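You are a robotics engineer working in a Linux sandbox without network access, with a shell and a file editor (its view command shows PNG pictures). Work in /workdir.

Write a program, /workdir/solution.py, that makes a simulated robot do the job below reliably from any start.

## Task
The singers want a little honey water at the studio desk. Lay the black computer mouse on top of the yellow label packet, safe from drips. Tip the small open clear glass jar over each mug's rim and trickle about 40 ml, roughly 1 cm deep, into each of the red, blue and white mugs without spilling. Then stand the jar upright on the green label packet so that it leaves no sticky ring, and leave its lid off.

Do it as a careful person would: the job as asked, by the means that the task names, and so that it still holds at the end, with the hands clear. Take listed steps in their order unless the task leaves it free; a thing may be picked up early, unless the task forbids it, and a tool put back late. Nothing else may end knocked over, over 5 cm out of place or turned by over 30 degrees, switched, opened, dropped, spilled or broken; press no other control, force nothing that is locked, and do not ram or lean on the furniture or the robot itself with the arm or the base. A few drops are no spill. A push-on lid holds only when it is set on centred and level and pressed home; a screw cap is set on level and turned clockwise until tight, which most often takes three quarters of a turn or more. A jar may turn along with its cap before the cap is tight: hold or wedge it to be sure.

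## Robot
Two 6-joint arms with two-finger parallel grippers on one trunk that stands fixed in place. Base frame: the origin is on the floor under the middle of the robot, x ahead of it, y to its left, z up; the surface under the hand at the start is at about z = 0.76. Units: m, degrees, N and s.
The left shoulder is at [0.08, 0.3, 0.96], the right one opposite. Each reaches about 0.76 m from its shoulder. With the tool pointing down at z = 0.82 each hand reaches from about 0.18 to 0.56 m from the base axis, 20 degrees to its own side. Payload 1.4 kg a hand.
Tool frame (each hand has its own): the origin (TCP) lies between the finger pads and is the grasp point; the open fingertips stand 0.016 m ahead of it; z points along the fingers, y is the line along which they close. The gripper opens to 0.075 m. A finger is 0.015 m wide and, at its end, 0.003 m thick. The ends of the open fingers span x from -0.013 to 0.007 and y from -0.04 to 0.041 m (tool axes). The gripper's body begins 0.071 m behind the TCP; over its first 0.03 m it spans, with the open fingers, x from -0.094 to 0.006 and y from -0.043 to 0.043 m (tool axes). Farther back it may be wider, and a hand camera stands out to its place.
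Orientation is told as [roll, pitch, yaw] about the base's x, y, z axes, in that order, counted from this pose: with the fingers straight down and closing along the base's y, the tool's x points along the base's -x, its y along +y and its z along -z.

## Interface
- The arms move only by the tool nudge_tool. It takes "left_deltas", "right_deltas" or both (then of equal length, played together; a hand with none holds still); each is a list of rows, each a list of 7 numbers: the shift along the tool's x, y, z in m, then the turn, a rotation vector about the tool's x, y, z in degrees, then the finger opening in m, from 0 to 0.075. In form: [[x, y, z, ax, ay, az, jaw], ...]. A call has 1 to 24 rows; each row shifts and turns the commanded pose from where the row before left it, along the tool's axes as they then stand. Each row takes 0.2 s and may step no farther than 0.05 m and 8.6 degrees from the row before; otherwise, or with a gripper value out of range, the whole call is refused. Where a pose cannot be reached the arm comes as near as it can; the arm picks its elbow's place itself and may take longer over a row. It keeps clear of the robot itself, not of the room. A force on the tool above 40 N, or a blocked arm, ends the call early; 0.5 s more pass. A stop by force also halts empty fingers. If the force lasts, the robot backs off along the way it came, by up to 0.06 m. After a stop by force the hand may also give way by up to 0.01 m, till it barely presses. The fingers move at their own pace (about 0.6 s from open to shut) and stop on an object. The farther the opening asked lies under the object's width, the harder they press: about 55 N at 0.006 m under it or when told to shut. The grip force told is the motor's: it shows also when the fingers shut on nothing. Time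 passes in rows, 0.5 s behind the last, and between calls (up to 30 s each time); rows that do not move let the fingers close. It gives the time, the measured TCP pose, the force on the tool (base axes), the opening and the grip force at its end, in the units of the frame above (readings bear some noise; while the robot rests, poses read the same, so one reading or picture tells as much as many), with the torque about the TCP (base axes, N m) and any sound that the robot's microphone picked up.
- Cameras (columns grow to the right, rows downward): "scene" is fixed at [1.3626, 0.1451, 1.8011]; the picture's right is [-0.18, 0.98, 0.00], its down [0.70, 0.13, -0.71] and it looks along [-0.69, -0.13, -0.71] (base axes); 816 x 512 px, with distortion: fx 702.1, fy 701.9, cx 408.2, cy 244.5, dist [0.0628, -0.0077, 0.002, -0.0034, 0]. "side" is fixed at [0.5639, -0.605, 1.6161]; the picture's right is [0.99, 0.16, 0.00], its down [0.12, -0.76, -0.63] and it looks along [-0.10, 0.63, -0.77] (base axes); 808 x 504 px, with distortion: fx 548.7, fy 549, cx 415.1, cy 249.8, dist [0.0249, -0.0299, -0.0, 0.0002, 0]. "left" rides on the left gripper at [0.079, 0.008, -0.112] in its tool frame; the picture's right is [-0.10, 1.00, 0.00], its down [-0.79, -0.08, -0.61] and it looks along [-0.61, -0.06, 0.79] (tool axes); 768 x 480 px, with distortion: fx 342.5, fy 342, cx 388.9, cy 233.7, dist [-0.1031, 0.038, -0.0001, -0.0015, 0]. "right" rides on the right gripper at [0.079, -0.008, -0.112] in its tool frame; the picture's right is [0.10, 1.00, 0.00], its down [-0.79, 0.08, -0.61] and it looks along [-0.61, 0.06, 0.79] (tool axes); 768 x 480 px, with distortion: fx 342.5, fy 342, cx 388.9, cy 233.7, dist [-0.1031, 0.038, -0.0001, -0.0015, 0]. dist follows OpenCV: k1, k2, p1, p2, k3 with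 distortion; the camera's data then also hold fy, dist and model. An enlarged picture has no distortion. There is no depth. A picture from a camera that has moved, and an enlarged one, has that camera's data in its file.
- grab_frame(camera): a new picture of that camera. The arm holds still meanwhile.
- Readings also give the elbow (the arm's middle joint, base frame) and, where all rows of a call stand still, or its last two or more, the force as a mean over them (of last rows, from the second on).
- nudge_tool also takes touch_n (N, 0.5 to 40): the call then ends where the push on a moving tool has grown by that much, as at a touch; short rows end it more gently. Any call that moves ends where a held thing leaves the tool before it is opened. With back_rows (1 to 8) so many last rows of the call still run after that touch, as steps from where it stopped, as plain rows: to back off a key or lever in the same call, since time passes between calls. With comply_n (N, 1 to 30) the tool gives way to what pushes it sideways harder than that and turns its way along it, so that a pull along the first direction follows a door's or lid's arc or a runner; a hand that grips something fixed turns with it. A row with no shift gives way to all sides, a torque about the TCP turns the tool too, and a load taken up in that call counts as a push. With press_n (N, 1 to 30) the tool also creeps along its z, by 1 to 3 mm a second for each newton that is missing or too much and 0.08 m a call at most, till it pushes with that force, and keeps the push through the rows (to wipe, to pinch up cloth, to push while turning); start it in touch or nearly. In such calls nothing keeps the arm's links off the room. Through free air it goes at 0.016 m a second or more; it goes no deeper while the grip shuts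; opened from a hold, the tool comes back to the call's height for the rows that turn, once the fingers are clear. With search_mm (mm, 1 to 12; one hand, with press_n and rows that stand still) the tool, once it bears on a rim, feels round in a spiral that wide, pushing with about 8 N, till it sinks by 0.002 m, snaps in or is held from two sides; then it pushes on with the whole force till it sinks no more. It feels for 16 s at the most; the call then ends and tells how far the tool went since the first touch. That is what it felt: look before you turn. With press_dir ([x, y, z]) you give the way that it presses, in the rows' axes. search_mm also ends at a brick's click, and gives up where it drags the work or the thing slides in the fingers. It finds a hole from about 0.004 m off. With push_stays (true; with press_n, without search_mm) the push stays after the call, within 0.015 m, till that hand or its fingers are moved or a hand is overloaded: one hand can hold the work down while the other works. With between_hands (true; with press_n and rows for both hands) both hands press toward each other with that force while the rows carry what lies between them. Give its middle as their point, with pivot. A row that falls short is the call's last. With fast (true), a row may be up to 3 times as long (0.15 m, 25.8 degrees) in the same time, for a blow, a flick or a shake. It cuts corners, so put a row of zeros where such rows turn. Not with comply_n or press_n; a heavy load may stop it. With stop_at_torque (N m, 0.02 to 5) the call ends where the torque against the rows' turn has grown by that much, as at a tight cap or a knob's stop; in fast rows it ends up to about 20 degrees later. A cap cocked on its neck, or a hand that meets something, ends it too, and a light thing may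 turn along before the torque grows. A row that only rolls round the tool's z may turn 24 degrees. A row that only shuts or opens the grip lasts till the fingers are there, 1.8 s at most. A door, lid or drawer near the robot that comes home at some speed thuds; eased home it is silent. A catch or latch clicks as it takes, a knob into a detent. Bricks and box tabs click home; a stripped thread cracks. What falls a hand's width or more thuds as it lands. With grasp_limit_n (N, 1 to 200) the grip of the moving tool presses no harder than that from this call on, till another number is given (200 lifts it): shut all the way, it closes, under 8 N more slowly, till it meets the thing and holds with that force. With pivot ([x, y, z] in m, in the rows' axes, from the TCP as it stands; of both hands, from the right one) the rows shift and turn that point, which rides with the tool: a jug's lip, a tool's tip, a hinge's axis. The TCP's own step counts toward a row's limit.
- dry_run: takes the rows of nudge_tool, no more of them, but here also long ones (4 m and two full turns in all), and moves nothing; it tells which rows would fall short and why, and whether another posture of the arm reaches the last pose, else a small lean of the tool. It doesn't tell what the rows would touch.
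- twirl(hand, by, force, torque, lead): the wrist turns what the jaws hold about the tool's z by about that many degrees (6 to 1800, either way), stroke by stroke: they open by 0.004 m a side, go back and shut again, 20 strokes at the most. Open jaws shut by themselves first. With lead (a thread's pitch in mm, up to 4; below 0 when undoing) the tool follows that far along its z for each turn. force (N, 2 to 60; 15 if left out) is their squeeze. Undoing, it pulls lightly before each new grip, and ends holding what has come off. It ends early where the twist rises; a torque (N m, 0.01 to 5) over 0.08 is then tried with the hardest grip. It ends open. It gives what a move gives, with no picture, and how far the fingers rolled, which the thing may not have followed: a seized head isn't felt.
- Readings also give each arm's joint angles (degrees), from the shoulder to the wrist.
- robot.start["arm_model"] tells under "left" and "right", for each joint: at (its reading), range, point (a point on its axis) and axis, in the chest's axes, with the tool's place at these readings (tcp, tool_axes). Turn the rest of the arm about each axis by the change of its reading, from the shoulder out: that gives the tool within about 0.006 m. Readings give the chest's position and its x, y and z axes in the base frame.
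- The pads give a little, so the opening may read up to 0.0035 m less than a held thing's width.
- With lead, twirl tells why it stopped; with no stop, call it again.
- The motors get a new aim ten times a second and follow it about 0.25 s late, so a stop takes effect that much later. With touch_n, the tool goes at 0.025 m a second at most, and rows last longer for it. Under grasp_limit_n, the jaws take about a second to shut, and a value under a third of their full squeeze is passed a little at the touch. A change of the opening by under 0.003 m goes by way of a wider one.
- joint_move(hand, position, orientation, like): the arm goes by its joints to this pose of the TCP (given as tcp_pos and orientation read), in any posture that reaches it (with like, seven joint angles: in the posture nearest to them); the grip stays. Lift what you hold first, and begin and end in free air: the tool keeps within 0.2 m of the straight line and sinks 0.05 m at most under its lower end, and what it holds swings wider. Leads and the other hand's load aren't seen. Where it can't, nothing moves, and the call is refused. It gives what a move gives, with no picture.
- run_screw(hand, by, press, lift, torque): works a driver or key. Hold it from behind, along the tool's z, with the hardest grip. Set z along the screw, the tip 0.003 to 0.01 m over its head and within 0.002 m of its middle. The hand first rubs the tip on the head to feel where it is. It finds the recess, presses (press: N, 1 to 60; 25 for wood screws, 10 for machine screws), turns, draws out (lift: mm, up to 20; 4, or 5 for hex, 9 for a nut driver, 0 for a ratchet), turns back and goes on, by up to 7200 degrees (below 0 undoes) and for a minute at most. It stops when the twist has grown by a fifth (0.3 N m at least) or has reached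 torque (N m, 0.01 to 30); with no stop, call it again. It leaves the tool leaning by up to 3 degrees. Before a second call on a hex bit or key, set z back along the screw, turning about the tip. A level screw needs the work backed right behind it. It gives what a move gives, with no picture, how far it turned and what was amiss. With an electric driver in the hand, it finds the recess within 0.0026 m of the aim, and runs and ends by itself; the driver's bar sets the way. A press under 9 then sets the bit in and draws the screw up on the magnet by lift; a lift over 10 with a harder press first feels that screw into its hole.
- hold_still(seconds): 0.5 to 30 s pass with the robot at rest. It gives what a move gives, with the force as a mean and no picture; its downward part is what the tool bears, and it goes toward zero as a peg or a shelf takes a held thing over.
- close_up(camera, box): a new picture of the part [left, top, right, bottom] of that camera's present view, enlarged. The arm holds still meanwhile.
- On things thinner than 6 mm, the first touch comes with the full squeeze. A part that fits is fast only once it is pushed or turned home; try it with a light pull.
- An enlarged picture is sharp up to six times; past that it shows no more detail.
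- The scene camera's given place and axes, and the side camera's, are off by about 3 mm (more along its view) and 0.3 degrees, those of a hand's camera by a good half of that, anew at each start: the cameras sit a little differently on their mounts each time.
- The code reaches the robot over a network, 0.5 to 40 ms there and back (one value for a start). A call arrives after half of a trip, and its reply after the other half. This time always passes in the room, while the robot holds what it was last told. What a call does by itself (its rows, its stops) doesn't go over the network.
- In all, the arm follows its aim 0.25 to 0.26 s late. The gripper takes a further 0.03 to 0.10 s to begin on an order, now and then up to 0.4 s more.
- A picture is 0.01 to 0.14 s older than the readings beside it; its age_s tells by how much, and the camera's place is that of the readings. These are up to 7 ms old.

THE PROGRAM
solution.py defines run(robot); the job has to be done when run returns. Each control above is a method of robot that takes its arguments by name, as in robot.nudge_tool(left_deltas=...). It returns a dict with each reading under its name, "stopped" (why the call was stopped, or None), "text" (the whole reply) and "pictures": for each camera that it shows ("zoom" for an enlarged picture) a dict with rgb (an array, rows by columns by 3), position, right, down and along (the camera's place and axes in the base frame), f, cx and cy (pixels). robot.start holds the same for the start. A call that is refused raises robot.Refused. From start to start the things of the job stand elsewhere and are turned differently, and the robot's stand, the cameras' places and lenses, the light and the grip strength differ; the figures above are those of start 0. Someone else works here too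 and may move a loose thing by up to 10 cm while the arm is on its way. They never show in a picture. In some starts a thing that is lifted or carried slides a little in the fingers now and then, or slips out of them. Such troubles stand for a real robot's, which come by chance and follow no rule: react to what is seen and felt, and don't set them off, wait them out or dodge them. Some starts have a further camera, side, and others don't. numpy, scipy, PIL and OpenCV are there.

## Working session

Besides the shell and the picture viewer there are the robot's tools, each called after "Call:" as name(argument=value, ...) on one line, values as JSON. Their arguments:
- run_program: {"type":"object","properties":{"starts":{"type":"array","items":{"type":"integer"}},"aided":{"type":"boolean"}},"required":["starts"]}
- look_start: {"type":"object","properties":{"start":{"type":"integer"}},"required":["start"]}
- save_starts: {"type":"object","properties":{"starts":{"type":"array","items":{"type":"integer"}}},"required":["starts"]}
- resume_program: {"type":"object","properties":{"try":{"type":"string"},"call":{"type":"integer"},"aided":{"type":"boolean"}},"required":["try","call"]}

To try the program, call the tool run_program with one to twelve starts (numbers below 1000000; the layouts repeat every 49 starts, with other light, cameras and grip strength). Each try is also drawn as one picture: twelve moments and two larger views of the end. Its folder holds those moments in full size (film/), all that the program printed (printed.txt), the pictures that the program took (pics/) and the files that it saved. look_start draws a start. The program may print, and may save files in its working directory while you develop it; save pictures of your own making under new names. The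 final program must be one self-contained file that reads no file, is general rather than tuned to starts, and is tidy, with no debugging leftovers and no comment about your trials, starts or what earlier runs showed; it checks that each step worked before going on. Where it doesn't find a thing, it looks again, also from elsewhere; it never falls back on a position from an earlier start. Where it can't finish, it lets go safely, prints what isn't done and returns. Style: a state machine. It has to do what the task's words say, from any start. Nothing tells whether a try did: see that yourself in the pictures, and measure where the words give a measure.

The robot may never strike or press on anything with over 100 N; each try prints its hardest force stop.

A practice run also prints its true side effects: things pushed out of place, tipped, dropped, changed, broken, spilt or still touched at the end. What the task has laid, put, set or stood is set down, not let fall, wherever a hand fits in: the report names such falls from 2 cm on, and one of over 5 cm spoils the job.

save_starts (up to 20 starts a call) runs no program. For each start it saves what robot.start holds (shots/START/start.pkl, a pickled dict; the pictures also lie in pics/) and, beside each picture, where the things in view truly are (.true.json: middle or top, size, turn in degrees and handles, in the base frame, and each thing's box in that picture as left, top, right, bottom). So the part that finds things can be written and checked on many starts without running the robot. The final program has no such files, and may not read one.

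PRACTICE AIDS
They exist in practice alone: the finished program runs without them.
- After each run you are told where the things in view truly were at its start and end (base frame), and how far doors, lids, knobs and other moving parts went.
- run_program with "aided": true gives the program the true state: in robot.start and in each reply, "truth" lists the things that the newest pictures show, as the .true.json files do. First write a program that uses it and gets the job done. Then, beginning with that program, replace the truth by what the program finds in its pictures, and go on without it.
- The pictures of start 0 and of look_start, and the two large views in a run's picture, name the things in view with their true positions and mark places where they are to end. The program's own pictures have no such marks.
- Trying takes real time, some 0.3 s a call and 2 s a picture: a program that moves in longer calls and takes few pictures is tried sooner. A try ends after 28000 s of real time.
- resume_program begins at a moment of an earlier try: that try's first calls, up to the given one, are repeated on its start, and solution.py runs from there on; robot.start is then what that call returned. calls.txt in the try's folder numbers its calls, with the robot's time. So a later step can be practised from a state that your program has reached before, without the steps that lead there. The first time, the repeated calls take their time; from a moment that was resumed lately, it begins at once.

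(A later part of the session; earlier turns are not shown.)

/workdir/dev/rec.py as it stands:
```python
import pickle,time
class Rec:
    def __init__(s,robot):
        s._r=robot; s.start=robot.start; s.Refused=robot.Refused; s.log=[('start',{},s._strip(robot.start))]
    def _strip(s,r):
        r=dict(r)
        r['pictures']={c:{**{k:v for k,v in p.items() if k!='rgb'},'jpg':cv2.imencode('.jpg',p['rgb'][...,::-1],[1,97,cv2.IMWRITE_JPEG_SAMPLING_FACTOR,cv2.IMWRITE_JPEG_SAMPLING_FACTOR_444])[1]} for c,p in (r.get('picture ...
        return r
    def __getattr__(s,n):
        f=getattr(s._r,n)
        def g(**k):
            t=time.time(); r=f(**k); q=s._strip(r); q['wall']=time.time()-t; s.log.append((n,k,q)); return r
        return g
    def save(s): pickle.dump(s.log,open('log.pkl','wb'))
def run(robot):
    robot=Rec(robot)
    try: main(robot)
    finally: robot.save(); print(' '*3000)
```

```bash
cd /workdir && ls src dev && wc -l src/*.py && cat dev/mk.sh && cat dev/j1.py
```

```text
dev:
base.py
col.py
e1.py
e2.py
e3.py
e4.py
e5.py
e6.py
e7.py
e8.py
ed.py
flow.py
j1.py
last_solution.py
lib.py
mk.sh
montage.py
p.sh
proj.py
rec.py
shape.py
shape2.py
shape3.py
shape4.py
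t1.py
t10.py
t11.py
t12.py
t13.py
t14.py
t15.py
t16.py
t2.py
t3.py
t4.py
t5.py
t5b.py
t6.py
t7.py
t8.py
t9.py
tab.py
tab2.py
tr.py
util.py
v1.py
v10.py
v11.py
v12.py
v13.py
v2.py
v3.py
v4.py
v5.py
v6.py
v7.py
v8.py
v9.py

src:
_head.py
a_geometry.py
b_shapes.py
c_view.py
d_world.py
e_arm.py
f_plan.py
g_job.py
   63 src/_head.py
  151 src/a_geometry.py
  241 src/b_shapes.py
  114 src/c_view.py
  403 src/d_world.py
   76 src/e_arm.py
  176 src/f_plan.py
  343 src/g_job.py
 1567 total
#!/bin/bash
cd /workdir; LC_ALL=C; cat src/*.py dev/rec.py "$@" > solution.py; python3 -c "import ast;ast.parse(open('solution.py').read())"
import copy
AB=dict(zip(SHAPES,'1 2 3 g y m j'.split()))
def main(robot):
    np.set_printoptions(precision=1,suppress=True,linewidth=190)
    job=Job(robot); w=job.world; N=lambda:len(robot.log)-1
    def snap(): robot.log[-1][2].setdefault('w',copy.deepcopy({k:(v.__dict__ if k=='belief' else v) for k,v in w.__dict__.items() if k not in('lenses','chains') and not callable(v)}))
    def wrap_(o,n,after=None,before=None):
        f=getattr(o,n)
        def g(*a,**k):
            if before: before(*a,**k)
            r=f(*a,**k)
            if after: after(r,*a,**k)
            return r
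        setattr(o,n,g)
    def err():
        o=''
        for n,t in(('jar','honey jar'),('mouse','computer mouse')):
            if n in w.anchors and w.holders[n]:
                o+=' lean %.1f'%(lean_of(w.pose(n))/DEG)
                for x in robot.log[-1][2].get('truth') or []:
                    if x['name']==t: o+=f" true {x['tilt']} {(carry(w.pose(n),np.array([[0,0,SHAPES[n].height/2]]))[0]-x['centre'])*1000}"
        return o
    for s in 'rise survey decide take pour set_down recover give_up'.split():
        wrap_(job,s,before=lambda s=s:print('==',s,N(),job.hand,job.name,job.round))
    def obs(r,v,names):
        print(' ',N(),robot.log[-1][0][0],v.camera[:2],' '.join(f'{AB[k]}:{x*100:.0f}' for k,x in r.items()),err())
    wrap_(w,'observe',obs,lambda *a:snap())
    def g(n): G=w.grip(n); return f'{G[:3,3]*1000} dip {np.arcsin(-G[2,2])/DEG:.1f}'
    wrap_(w,'follow_slide',lambda r,v:print(' ',N(),'slide',v.camera,r,g('jar'),err()),lambda *a:snap())
    wrap_(w,'search',lambda r,v,n,c:print(' ',N(),'search',v.camera,AB[n],[(int(s*100),*[int(x*1000) for x in p[:3,3]]) for s,p in r]),lambda *a:snap())
    for h,a in job.arms.items():
        def rep(_,poses,weight=None,h=h):
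            r=robot.log[-1][2]; e=to_step(inverse(poses[-1])@w.tool(h))
            print(N(),h[0].upper(),r['time'],(poses[-1][:3,3]*1000).astype(int),'e',(w.tool(h)-poses[-1])[:3,3]*1000,'%.1f'%(np.linalg.norm(e[3:])/DEG),'o%.1f'%(r[h+'_opening']*1000),'F%.0f'%np.linalg.norm(r[h+'_ft_force']),r.get('sound') or '')
        wrap_(a,'follow',rep)
    wrap_(job.planner,'plan_mouse',lambda r:print('plan mouse %.1f'%r[0],r[1],r[2] is not None and np.arcsin([-r[2][2,2],r[2][2,1],r[2][1,1]])/DEG))
    wrap_(job.planner,'plan_jar',lambda r,*a:print('plan jar %.1f'%r[0],r[1],round(r[2][2,3]*1000),r[3],r[4]))
    job.run(); print(job.served)
```

```bash
cd /workdir && cat src/_head.py src/a_geometry.py src/b_shapes.py
```

```text
"""Lays the mouse on the yellow packet, pours honey water into three mugs, stands the jar on the green packet.

A Kalman filter fits outline models of the things to the pictures of all cameras, and so learns both
where the things are and how far the arms truly are from their readings. A planner picks grips and
pouring poses with room to spare, and a state machine (Job) carries the steps out and checks them.
"""
from collections import namedtuple
from enum import Enum, auto

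import cv2
import numpy as np
from scipy.linalg import block_diag
from scipy.spatial.transform import Rotation

X, Y, Z = 0, 1, 2
DEG = np.pi / 180
HANDS = ("left", "right")
DESK_Z = 0.76

# The job.
SERVING_ORDER = ("red", "blue", "white")
PORTION = 40.0  # ml
LEAST_PORTION = 30.0
NEWTON_PER_ML = 0.0098
GOALS = {"mouse": "yellow packet", "jar": "green packet"}
MOST_SETBACKS = 9

# Standard deviations of what the readings and the cameras' data get wrong.
FIXED_MOUNT_ERROR = np.array([0.003, 0.003, 0.006, 0.3 * DEG, 0.3 * DEG, 0.3 * DEG])
HAND_MOUNT_ERROR = np.array([0.0015, 0.0015, 0.002, 0.17 * DEG, 0.17 * DEG, 0.17 * DEG])
ARM_ERRORS = {"offset": np.full(6, 2.2 * DEG), "play": np.full(6, 0.7 * DEG),
              "flex": np.array([0.2, 0.2, 0.2, 0.6, 0.6, 0.6]) * DEG}  # flex: for each N m of load
PLAY_TRAVEL = 30 * DEG  # the joints' play is new after so much travel

# The arms.
OPEN = 0.075
LEAST_HOLD = 0.03  # fingers that are closer than this are empty
FRICTION = np.array([0.17, 0.5, 0.45, 0.35, 0.25, 0.23]) * DEG  # by so much a moving joint trails at least
STIFFNESS = np.array([80.0, 80.0, 80.0, 10.0, 10.0, 10.0])  # of the joints, N m a radian
LEAST_ELBOW = 13 * DEG
BEND = np.array([0, -0.49, 1, -0.51, 0, 0])  # bends the elbow so that the tool only draws in
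LINK_BALLS = [np.array([(x, 0, 0, 0.05) for x in (0.07, 0.135, 0.2, 0.264)]),
              np.array([(0.06, 0, 0.045, 0.045), (0.11, 0, 0.035, 0.04), (0.16, 0, 0.022, 0.04),
                        (0.21, 0, 0.01, 0.04), (0.252, 0, 0, 0.048)]),
              np.array([(0.035, 0, 0.05, 0.04), (0.074, 0, 0.06, 0.044)])]
IN_GRIP = np.array([1, 0, 1, 0, 1, 0])  # the shifts and turns, in tool axes, that the jaws leave a thing

# The ways of the hands.
CRUISE_Z = DESK_Z + 0.127  # hands and loads travel above this height
BACK = 0.045  # an open hand comes and goes along its fingers for this far
NEAR_ENOUGH = np.array([0.004, 0.002, 0.004, 2 * DEG, 2 * DEG, 2 * DEG])  # in tool axes
PARKED = 50 * DEG  # outward swing of an arm that is out of the way
LOOKOUTS = np.array([50, -10, 85, 20, -25]) * DEG  # outward swings from which the desk is searched

# A thin stream creeps down the outside of the glass, so a portion is started and cut off briskly:
# the jar is tipped beyond the angle at which it would hold what is to stay in it, for a set time.
OVERSHOOT = 5.9 * DEG
POISE = 5 * DEG  # before that, the jar waits so far short of running over
TIPPING = (0.25, 0.55, 0.8, 0.97, 1, 1)  # share of the way from there, row by row
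RIGHTING = np.array([7, 15, 23, 30, 35, 38]) * DEG
RIM_GAP = 0.012  # between the rims and the lowest point of jar and hand


# ----------------------------------------------------------------------------------------------
# Geometry. A pose is a 4 x 4 matrix; most helpers also take stacks of them.
# ----------------------------------------------------------------------------------------------

def unit(v):
    return v / np.maximum(np.linalg.norm(v, axis=-1, keepdims=True), 1e-12)


def wrap(angle):
    return (angle + np.pi) % (2 * np.pi) - np.pi


def shift(x=0.0, y=0.0, z=0.0):
    offset = np.stack(np.broadcast_arrays(x, y, z), -1)
    pose = np.tile(np.eye(4), offset.shape[:-1] + (1, 1))
    pose[..., :3, 3] = offset
    return pose


def spin(axis, angle):
    """The pose that turns by angle about the axis X, Y or Z."""
    angle = np.asarray(angle, float)
    i, j = (axis + 1) % 3, (axis + 2) % 3
    pose = np.tile(np.eye(4), angle.shape + (1, 1))
    pose[..., i, i] = pose[..., j, j] = np.cos(angle)
    pose[..., j, i] = np.sin(angle)
    pose[..., i, j] = -pose[..., j, i]
    return pose


def inverse(pose):
    result = pose.copy()
    result[..., :3, :3] = np.swapaxes(pose[..., :3, :3], -1, -2)
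    result[..., :3, 3:] = -result[..., :3, :3] @ pose[..., :3, 3:]
    return result


def carry(pose, points):
    """Points given in the frame of pose, told in the outer frame."""
    return points @ np.swapaxes(pose[..., :3, :3], -1, -2) + pose[..., None, :3, 3]


def from_step(step):
    """The pose for a shift and a rotation vector."""
    pose = np.eye(4)
    pose[:3, :3] = cv2.Rodrigues(np.array(step[3:], float))[0]
    pose[:3, 3] = step[:3]
    return pose


def to_step(pose):
    return np.r_[pose[:3, 3], Rotation.from_matrix(pose[:3, :3]).as_rotvec()]


def apart(first, last, length, angle):
    """How many steps of this length and angle lie between two poses."""
    step = to_step(inverse(first) @ last)
    return max(np.linalg.norm(step[:3]) / length, np.linalg.norm(step[3:]) / angle)


def between(first, last, steps):
    """Evenly spaced poses on the straight way from first (left out) to last."""
    step, count = to_step(inverse(first) @ last), max(1, int(np.ceil(steps)))
    return np.array([first @ from_step(step * k / count) for k in range(1, count + 1)])


def pointing(heading, dip):
    """The tool's turn with level jaws and the fingers pointing dip below the given heading."""
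    return spin(Z, heading) @ spin(Y, np.asarray(dip) + np.pi / 2)


def lean_of(pose):
    return np.arccos(np.clip(pose[..., 2, 2], -1, 1))


def grid(*ranges):
    """All combinations of the given values, one flat array for each range."""
    return [axis.ravel() for axis in np.meshgrid(*ranges, indexing="ij")]


class Chain:
    """Kinematics of one arm. Joints: swing, shoulder, elbow, wrist dip, wrist swing, roll."""

    def __init__(self, model, chest):
        used = [0, 1, 3, 4, 5, 6]
        points = (np.array(model["point"]) + chest)[used]
        axes = np.array(model["axis"])[used]
        tool = shift(*(np.array(model["tcp"]) + chest))
        tool[:3, :3] = Rotation.from_matrix(np.array(model["tool_axes"]).T).as_matrix()
        wrist = points[5] + axes[5] * ((points[4] - points[5]) @ axes[5])
        self.foot = np.r_[points[0][:2], points[1][2]]
        self.lengths = np.linalg.norm(np.diff([self.foot, *points[1:4], wrist], axis=0), axis=1)
        self.wrist = carry(inverse(tool), wrist[None])[0]
        offsets = self.solve(tool)[0] - np.radians(model["at"])[used]
        offsets[[0, 4, 5]] = 0, -np.pi / 2, 0
        self.limits = np.radians(model["range"])[used] + offsets[:, None] + [DEG, -DEG]
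        self.limits[2, 0] = LEAST_ELBOW

    def frames(self, joints):
        """The frames of shoulder, elbow, both wrist joints and the tool; links run along x."""
        q, lengths = np.moveaxis(np.asarray(joints), -1, 0), self.lengths
        shoulder = shift(*self.foot) @ spin(Z, q[0]) @ shift(lengths[0]) @ spin(Y, q[1])
        elbow = shoulder @ shift(lengths[1]) @ spin(Y, q[2])
        dip = elbow @ shift(lengths[2]) @ spin(Y, q[3])
        swing = dip @ shift(lengths[3]) @ spin(Z, q[4])
        tool = swing @ spin(X, q[5]) @ spin(Y, np.pi / 2) @ shift(*-self.wrist)
        return shoulder, elbow, dip, swing, tool

    def tool(self, joints):
        return self.frames(joints)[-1]

    def levers(self, joints, point):
        """The torque on each joint for a newton of weight at a point of the tool."""
        heights = carry(self.tool(joints + 1e-5 * np.eye(7, 6)), point[None])[:, 0, 2]
        return (heights[6] - heights[:6]) / 1e-5

    def solve(self, pose):
        """Joint angles for a tool pose, and the reach that is left over (below 0: too far)."""
        offset, upper, fore, link = self.lengths
        wrist = carry(pose, self.wrist[None])[..., 0, :] - self.foot
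        swing = np.arctan2(wrist[..., 1], wrist[..., 0])
        local = spin(Z, -swing) @ pose
        dip = np.arctan2(-local[..., 2, 2], local[..., 0, 2])
        aside = np.arcsin(np.clip(local[..., 1, 2], -1, 1))
        roll = np.arctan2(local[..., 1, 0], local[..., 1, 1])
        out = np.hypot(wrist[..., 0], wrist[..., 1]) - offset - link * np.cos(dip)
        up = wrist[..., 2] + link * np.sin(dip)
        span = np.hypot(out, up)
        elbow = np.arccos(np.clip((span ** 2 - upper ** 2 - fore ** 2) / (2 * upper * fore), -1, 1))
        shoulder = -np.arctan2(up, out) - np.arctan2(fore * np.sin(elbow), upper + fore * np.cos(elbow))
        joints = np.stack([swing, shoulder, elbow, wrap(dip - shoulder - elbow), aside, roll], -1)
        return joints, upper + fore - span

    def confine(self, joints):
        """The nearest joint angles within the limits."""
        return np.clip(joints + BEND * max(LEAST_ELBOW - joints[2], 0), *self.limits.T)

    def drawn_in(self, poses):
        """Poses moved toward the arm's foot as far as it takes to keep the elbow bent, and by how much."""
        joints, spare = self.solve(poses)
        inward = np.maximum(np.maximum(0.4 * (0.024 - spare), 0.005 - spare), 0)
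        return shift(-inward * np.cos(joints[..., 0]), -inward * np.sin(joints[..., 0])) @ poses, inward

    def sweep(self, first, last, steps):
        """Poses from first (left out) to last on which the wrist goes round the arm's foot."""
        swings = self.solve(np.array([first, last]))[0][:, 0]
        ends = spin(Z, -swings) @ shift(*-self.foot) @ np.array([first, last]) @ shift(*self.wrist)
        way = between(*ends, max(steps, abs(swings[1] - swings[0]) / (4 * DEG), apart(*ends, 0.02, 7 * DEG)))
        return shift(*self.foot) @ spin(Z, np.linspace(*swings, len(way) + 1)[1:]) @ way @ shift(*-self.wrist)


# ----------------------------------------------------------------------------------------------
# The things. Each has its origin in the middle of its underside. An outline is a pair of arrays:
# the points at which an eye sees edges, and the directions of those edges.
# ----------------------------------------------------------------------------------------------

def join(*outlines):
    return tuple(np.vstack(part) for part in zip(*outlines))


def line(start, end, spacing=0.004):
    start, end = np.array(start, float), np.array(end, float)
    count = max(1, round(np.linalg.norm(end - start) / spacing))
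    share = (np.arange(count)[:, None] + 0.5) / count
    return start + (end - start) * share, np.tile(unit(end - start), (count, 1))


def arc(radius, height, middle=0.0, half_angle=np.pi, spacing=0.004):
    count = max(2, round(2 * half_angle * radius / spacing))
    angle = middle + half_angle * ((2 * np.arange(count) + 1) / count - 1)
    cos, sin, zero = np.cos(angle), np.sin(angle), np.zeros(count)
    return np.stack([radius * cos, radius * sin, zero + height], 1), np.stack([-sin, cos, zero], 1)


def bearing(vector):
    return np.arctan2(vector[..., 1], vector[..., 0])


def flanks(eye, lower, upper):
    """Both side edges of a cone between two rings, each given as (radius, height)."""
    (r0, z0), (r1, z1) = lower, upper
    radius_at_eye = r0 + (r1 - r0) * (eye[2] - z0) / (z1 - z0)
    half_angle = np.arccos(np.clip(radius_at_eye / max(np.hypot(*eye[:2]), 1e-6), -1, 1))
    return join(*[line([r0 * np.cos(a), r0 * np.sin(a), z0], [r1 * np.cos(a), r1 * np.sin(a), z1])
                  for a in (bearing(eye) - half_angle, bearing(eye) + half_angle)])


def tube_edge(eye, outline, radius):
    """One edge of a round tube that runs along an outline; the radius's sign picks the side."""
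    points, tangents = outline
    return points + radius * unit(np.cross(tangents, eye - points)), tangents


def prism_distance(aside, height, bottom, top):
    """Distance from an upright prism, given the distance from its ground plan."""
    above = np.maximum(height - top, bottom - height)
    return np.hypot(np.maximum(aside, 0), np.maximum(above, 0)) + np.minimum(np.maximum(aside, above), 0)


def box_distance(points, low, high):
    outside = np.maximum(points - np.asarray(high), np.asarray(low) - points)
    return np.linalg.norm(np.maximum(outside, 0), axis=-1) + np.minimum(outside.max(axis=-1), 0)


class Mug:
    radius, height, extent = 0.039, 0.095, 0.08
    turns, least_tint, tint_weight, least_support = [0.0], 0.3, 0.3, 0.62
    handle_turns = spin(Z, np.arange(0, 360, 8) * DEG)
    handle = [(0.046, 0, 0.0785), (0.053, 0, 0.0805), (0.061, 0, 0.077), (0.068, 0, 0.068), (0.0715, 0, 0.057),
              (0.071, 0, 0.046), (0.066, 0, 0.035), (0.059, 0, 0.025), (0.05, 0, 0.019), (0.044, 0, 0.017)]

    def outline(self, eye):
        near = bearing(eye)
        return join(flanks(eye, (self.radius, 0.008), (self.radius, 0.088)),
                    arc(self.radius, 0.003, near, 1.3),
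                    tube_edge(eye, arc(0.038, 0.0935, near + np.pi, 1.7), 0.0016),
                    tube_edge(eye, arc(0.038, 0.0935, near, 1.5), -0.0016))

    def handle_outline(self, eye):
        core = join(*[line(a, b) for a, b in zip(self.handle, self.handle[1:])])
        points, tangents = join(tube_edge(eye, core, 0.0055), tube_edge(eye, core, -0.0055))
        probes = points[:, None] + unit(eye - points)[:, None] * np.arange(0, 0.15, 0.005)[:, None]
        shown = ((np.hypot(probes[..., 0], probes[..., 1]) > self.radius) | (probes[..., 2] > self.height)).all(1)
        return points[shown], tangents[shown]

    def skin(self, eye):
        """Points of the mouth, through which every mug shows its white inside."""
        return np.vstack([arc(radius, self.height, spacing=0.012)[0] for radius in (0.014, 0.03)])

    def glaze(self, eye):
        """Points of the outside: the rim's bead, and the wall."""
        wall = [arc(self.radius, z, bearing(eye), 1.1, 0.012)[0] for z in np.linspace(0.012, 0.088, 6)]
        return np.vstack([arc(0.0396, 0.0935, bearing(eye), 1.4, 0.003)[0], *wall])

    def distance(self, points):
        body = prism_distance(np.hypot(points[..., 0], points[..., 1]) - 0.04, points[..., 2], 0, self.height)
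        loop = np.hypot(points[..., 0] - 0.044, np.maximum(np.abs(points[..., 2] - 0.052) - 0.004, 0)) - 0.033
        return np.minimum(body, prism_distance(loop, points[..., 1], -0.007, 0.007))


class Packet:
    half, height, extent = np.array([0.055, 0.035]), 0.02, 0.066
    turns, least_tint, tint_weight, least_support = np.arange(0, 360, 6) * DEG, 0.15, 0.5, 0.78

    def outline(self, eye):
        corners = self.half * [(1, 1), (-1, 1), (-1, -1), (1, -1)]
        facing = [eye[0] > self.half[0], eye[1] > self.half[1], -eye[0] > self.half[0], -eye[1] > self.half[1]]
        parts = [line([-0.052, y, self.height], [0.052, y, self.height]) for y in (-0.0203, 0.0067)]
        for k in range(4):
            parts.append(line([*corners[k - 1], self.height], [*corners[k], self.height], 0.008 if facing[k] else 0.004))
            if facing[k]:
                parts.append(line([*corners[k - 1], 0], [*corners[k], 0], 0.008))
            if facing[k] != facing[k - 3]:
                parts.append(line([*corners[k], 0], [*corners[k], self.height]))
        return join(*parts)

    def skin(self, eye):
        return np.vstack([line([-0.053, y, self.height], [0.053, y, self.height], 0.009)[0]
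                          for y in (-0.031, -0.025, 0.031)])

    def distance(self, points):
        return box_distance(points, [*-self.half, 0], [*self.half, self.height])


class Mouse:
    width, height, extent = 0.065, 0.035, 0.05
    weight, balance = 0.9, 0.014
    touch = 0.005  # it holds only at its very foot, so the fingertips aim this far under the desk's top
    turns, least_tint, tint_weight, least_support = np.arange(0, 180, 12) * DEG, 0.6, 0.3, 0.62
    rings = [(0.0327, 0.0484, 0.001), (0.0314, 0.0469, 0.015), (0.0231, 0.0351, 0.027), (0.01, 0.0166, 0.033)]

    def __init__(self):
        circle = arc(1.0, 0, spacing=0.13)[0][:, :2]
        plan = np.sign(circle) * np.abs(circle) ** 0.85
        self.vertices = np.vstack([np.c_[plan * (a, b), np.full(len(plan), z)] for a, b, z in self.rings])
        self.balls = np.c_[self.vertices[::3], np.zeros(len(self.vertices[::3]))]

    def outline(self, eye):
        across = unit(np.cross(eye, [0.1, 0.2, 1]))
        rays = self.vertices - eye
        flat = rays @ np.stack([across, np.cross(unit(eye), across)], 1) / (rays @ unit(eye))[:, None]
        hull = cv2.convexHull(np.float32(1000 * flat), returnPoints=False).ravel()
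        loop = np.r_[hull, hull[0]]
        way = np.r_[0, np.cumsum(np.linalg.norm(np.diff(flat[loop], axis=0), axis=1))]
        marks = np.stack([np.interp(np.linspace(0, way[-1], 73), way, axis) for axis in self.vertices[loop].T], 1)
        return (marks[1:] + marks[:-1]) / 2, unit(np.diff(marks, axis=0))

    def skin(self, eye):
        rim = self.outline(eye)[0][::4]
        return np.vstack([rim.mean(0) + share * (rim - rim.mean(0)) for share in (0.55, 0.85)])

    def distance(self, points):
        aside = np.hypot(points[..., 0], np.maximum(np.abs(points[..., 1]) - 0.016, 0)) - 0.033
        slope = 0.75 * aside + 0.66 * (points[..., 2] - 0.018)
        return np.maximum(prism_distance(aside, points[..., 2], 0, self.height), slope)


class Jar:
    radius, height, extent = 0.035, 0.096, 0.036
    width, lip_radius, highest_grip, neck = 0.07, 0.026, 0.0625, 0.088
    weight, balance, touch = 1.67, 0.037, 0.0
    turns, least_tint, tint_weight, least_support = [0.0], 0.0, 0.1, 0.62
    inside = [(0.0323, 0.005), (0.0323, 0.065), (0.0245, 0.08), (0.0245, 0.096)]
    full_level = 0.0545

    def __init__(self):
        rings = [(0.035, 0.002), (0.035, 0.024), (0.035, 0.046), (0.035, 0.066), (0.029, 0.082), (0.028, 0.095)]
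        points = np.vstack([arc(radius, z, spacing=0.018)[0] for radius, z in rings])
        self.balls = np.c_[points, np.zeros(len(points))]
        self.full = 1e6 * np.pi * self.inside[0][0] ** 2 * (self.full_level - self.inside[0][1])
        self.tilts = np.arange(30, 100) * DEG
        self.capacities = np.array([self.capacity(tilt) for tilt in self.tilts])

    def capacity(self, tilt):
        """The millilitres that stay in the tilted jar."""
        radii, heights = np.transpose(self.inside)
        z = np.linspace(heights[0], heights[-1], 200)
        radius = np.interp(z, heights, radii)
        wet = np.clip(((heights[-1] - z) / np.tan(tilt) - radii[-1]) / radius, -1, 1)
        return 1e6 * np.ptp(z) * np.mean(radius ** 2 * (np.arccos(-wet) + wet * np.sqrt(1 - wet ** 2)))

    def brim_tilt(self, content):
        """The tilt at which so many millilitres reach the lip."""
        return np.interp(-content, -self.capacities, self.tilts)

    def outline(self, eye):
        near = bearing(eye)
        return join(flanks(eye, (self.radius, 0.007), (self.radius, 0.063)),
                    flanks(eye, (0.0342, 0.067), (0.028, 0.079)),
                    flanks(eye, (0.027, 0.083), (0.0272, 0.095)),
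                    arc(0.034, 0.0035, near, 1.3),
                    tube_edge(eye, arc(0.0255, 0.0945, near + np.pi, 1.6), 0.0013),
                    arc(0.0255, 0.0955, near, 1.3),
                    arc(0.0283, 0.0812, near, 1.5))

    def skin(self, eye):
        return np.vstack([arc(self.radius, z, bearing(eye), 1.1, 0.015)[0] for z in (0.015, 0.03, 0.045, 0.06)])

    def distance(self, points):
        radius = np.hypot(points[..., 0], points[..., 1])
        return np.minimum(prism_distance(radius - self.radius, points[..., 2], 0, 0.072),
                          prism_distance(radius - 0.029, points[..., 2], 0, self.height))


class Gripper:
    """The hand in the tool frame. A finger's y is counted outward from its pad."""
    pad_edge = np.array([(0.0052, 0, 0.0144), (-0.0038, 0, 0.0145), (-0.0192, 0, -0.0027), (-0.0342, 0, -0.0272)])
    back_edge = np.array([(0.0043, 0.0038, 0.0177), (0.0043, 0.0081, -0.007), (0.0043, 0.0111, -0.0152),
                          (0.0043, 0.0252, -0.0481)])
    ribs = [[(0.006, 0.002, 0.016), (0.006, 0.008, -0.009), (0.006, 0.026, -0.05), (0.006, 0.026, -0.072)],
            [(-0.005, 0.002, 0.016), (-0.02, 0.003, -0.003), (-0.05, 0.013, -0.045), (-0.09, 0.026, -0.06)],
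            [(0.006, 0, 0.004), (0.006, 0, -0.06)], [(-0.02, 0.026, -0.064), (-0.09, 0.026, -0.072)]]
    body = [*[(x, y, -0.075, 0.014) for x in (-0.082, -0.056, -0.03, -0.006) for y in (-0.034, -0.011, 0.011, 0.034)],
            (-0.044, 0, -0.105, 0.034), (-0.044, 0, -0.135, 0.034), (-0.044, 0, -0.166, 0.036),
            (0.0, 0, -0.128, 0.012), (0.022, 0, -0.128, 0.012), (0.044, 0, -0.128, 0.012),
            (0.064, 0, -0.126, 0.014), (0.086, -0.008, -0.121, 0.021), (0.086, 0.008, -0.121, 0.021)]

    @staticmethod
    def both_sides(points, opening):
        return [(np.asarray(points) + [0, opening / 2, 0]) * [1, side, 1] for side in (-1, 1)]

    def outline(self, opening):
        edges = self.both_sides(self.pad_edge, opening) + self.both_sides(self.back_edge, opening)
        return join(*[line(a, b, 0.003) for edge in edges for a, b in zip(edge, edge[1:])])

    def crests(self, opening):
        """Points along the fingers' edges that lie nearest to the mouth of a held jar."""
        ribs = self.both_sides(self.ribs[1], opening)
        return join(*[line(a, b) for rib in ribs for a, b in zip(rib, rib[1:])])[0]

    def pieces(self, opening):
        """Convex pieces that together block the hand camera's view."""
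        root = [(-0.07, 0, -0.07), (0.006, 0, -0.07), (0.006, 0.028, -0.068), (-0.09, 0.028, -0.08)]
        plate = np.stack(grid([-0.09, 0.006], [-0.05, 0.05], [-0.12, -0.062]), 1)
        return [*self.both_sides([*self.pad_edge[:3], *self.back_edge[:2]], opening),
                *self.both_sides([*self.pad_edge[2:], *self.back_edge[1:], *root], opening), plate]

    def balls(self, opening):
        """Balls (x, y, z, radius) that stand for the hand when clearances are worked out."""
        finger = [np.linspace(a, b, 1 + int(np.linalg.norm(np.subtract(a, b)) / 0.02), endpoint=False)
                  for rib in self.ribs for a, b in zip(rib, rib[1:] + rib[-1:])]
        points = np.vstack(self.both_sides(np.vstack(finger), opening))
        return np.vstack([np.c_[points, np.zeros(len(points))], self.body])


MUG, PACKET, MOUSE, JAR, GRIPPER = Mug(), Packet(), Mouse(), Jar(), Gripper()
MUGS = ["first mug", "second mug", "third mug"]
SHAPES = {**dict.fromkeys(MUGS, MUG), "green packet": PACKET, "yellow packet": PACKET, "mouse": MOUSE, "jar": JAR}
SKINS = {**dict.fromkeys(MUGS, "white"), "green packet": "green", "yellow packet": "yellow",
         "mouse": "black", "jar": "wood"}
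```

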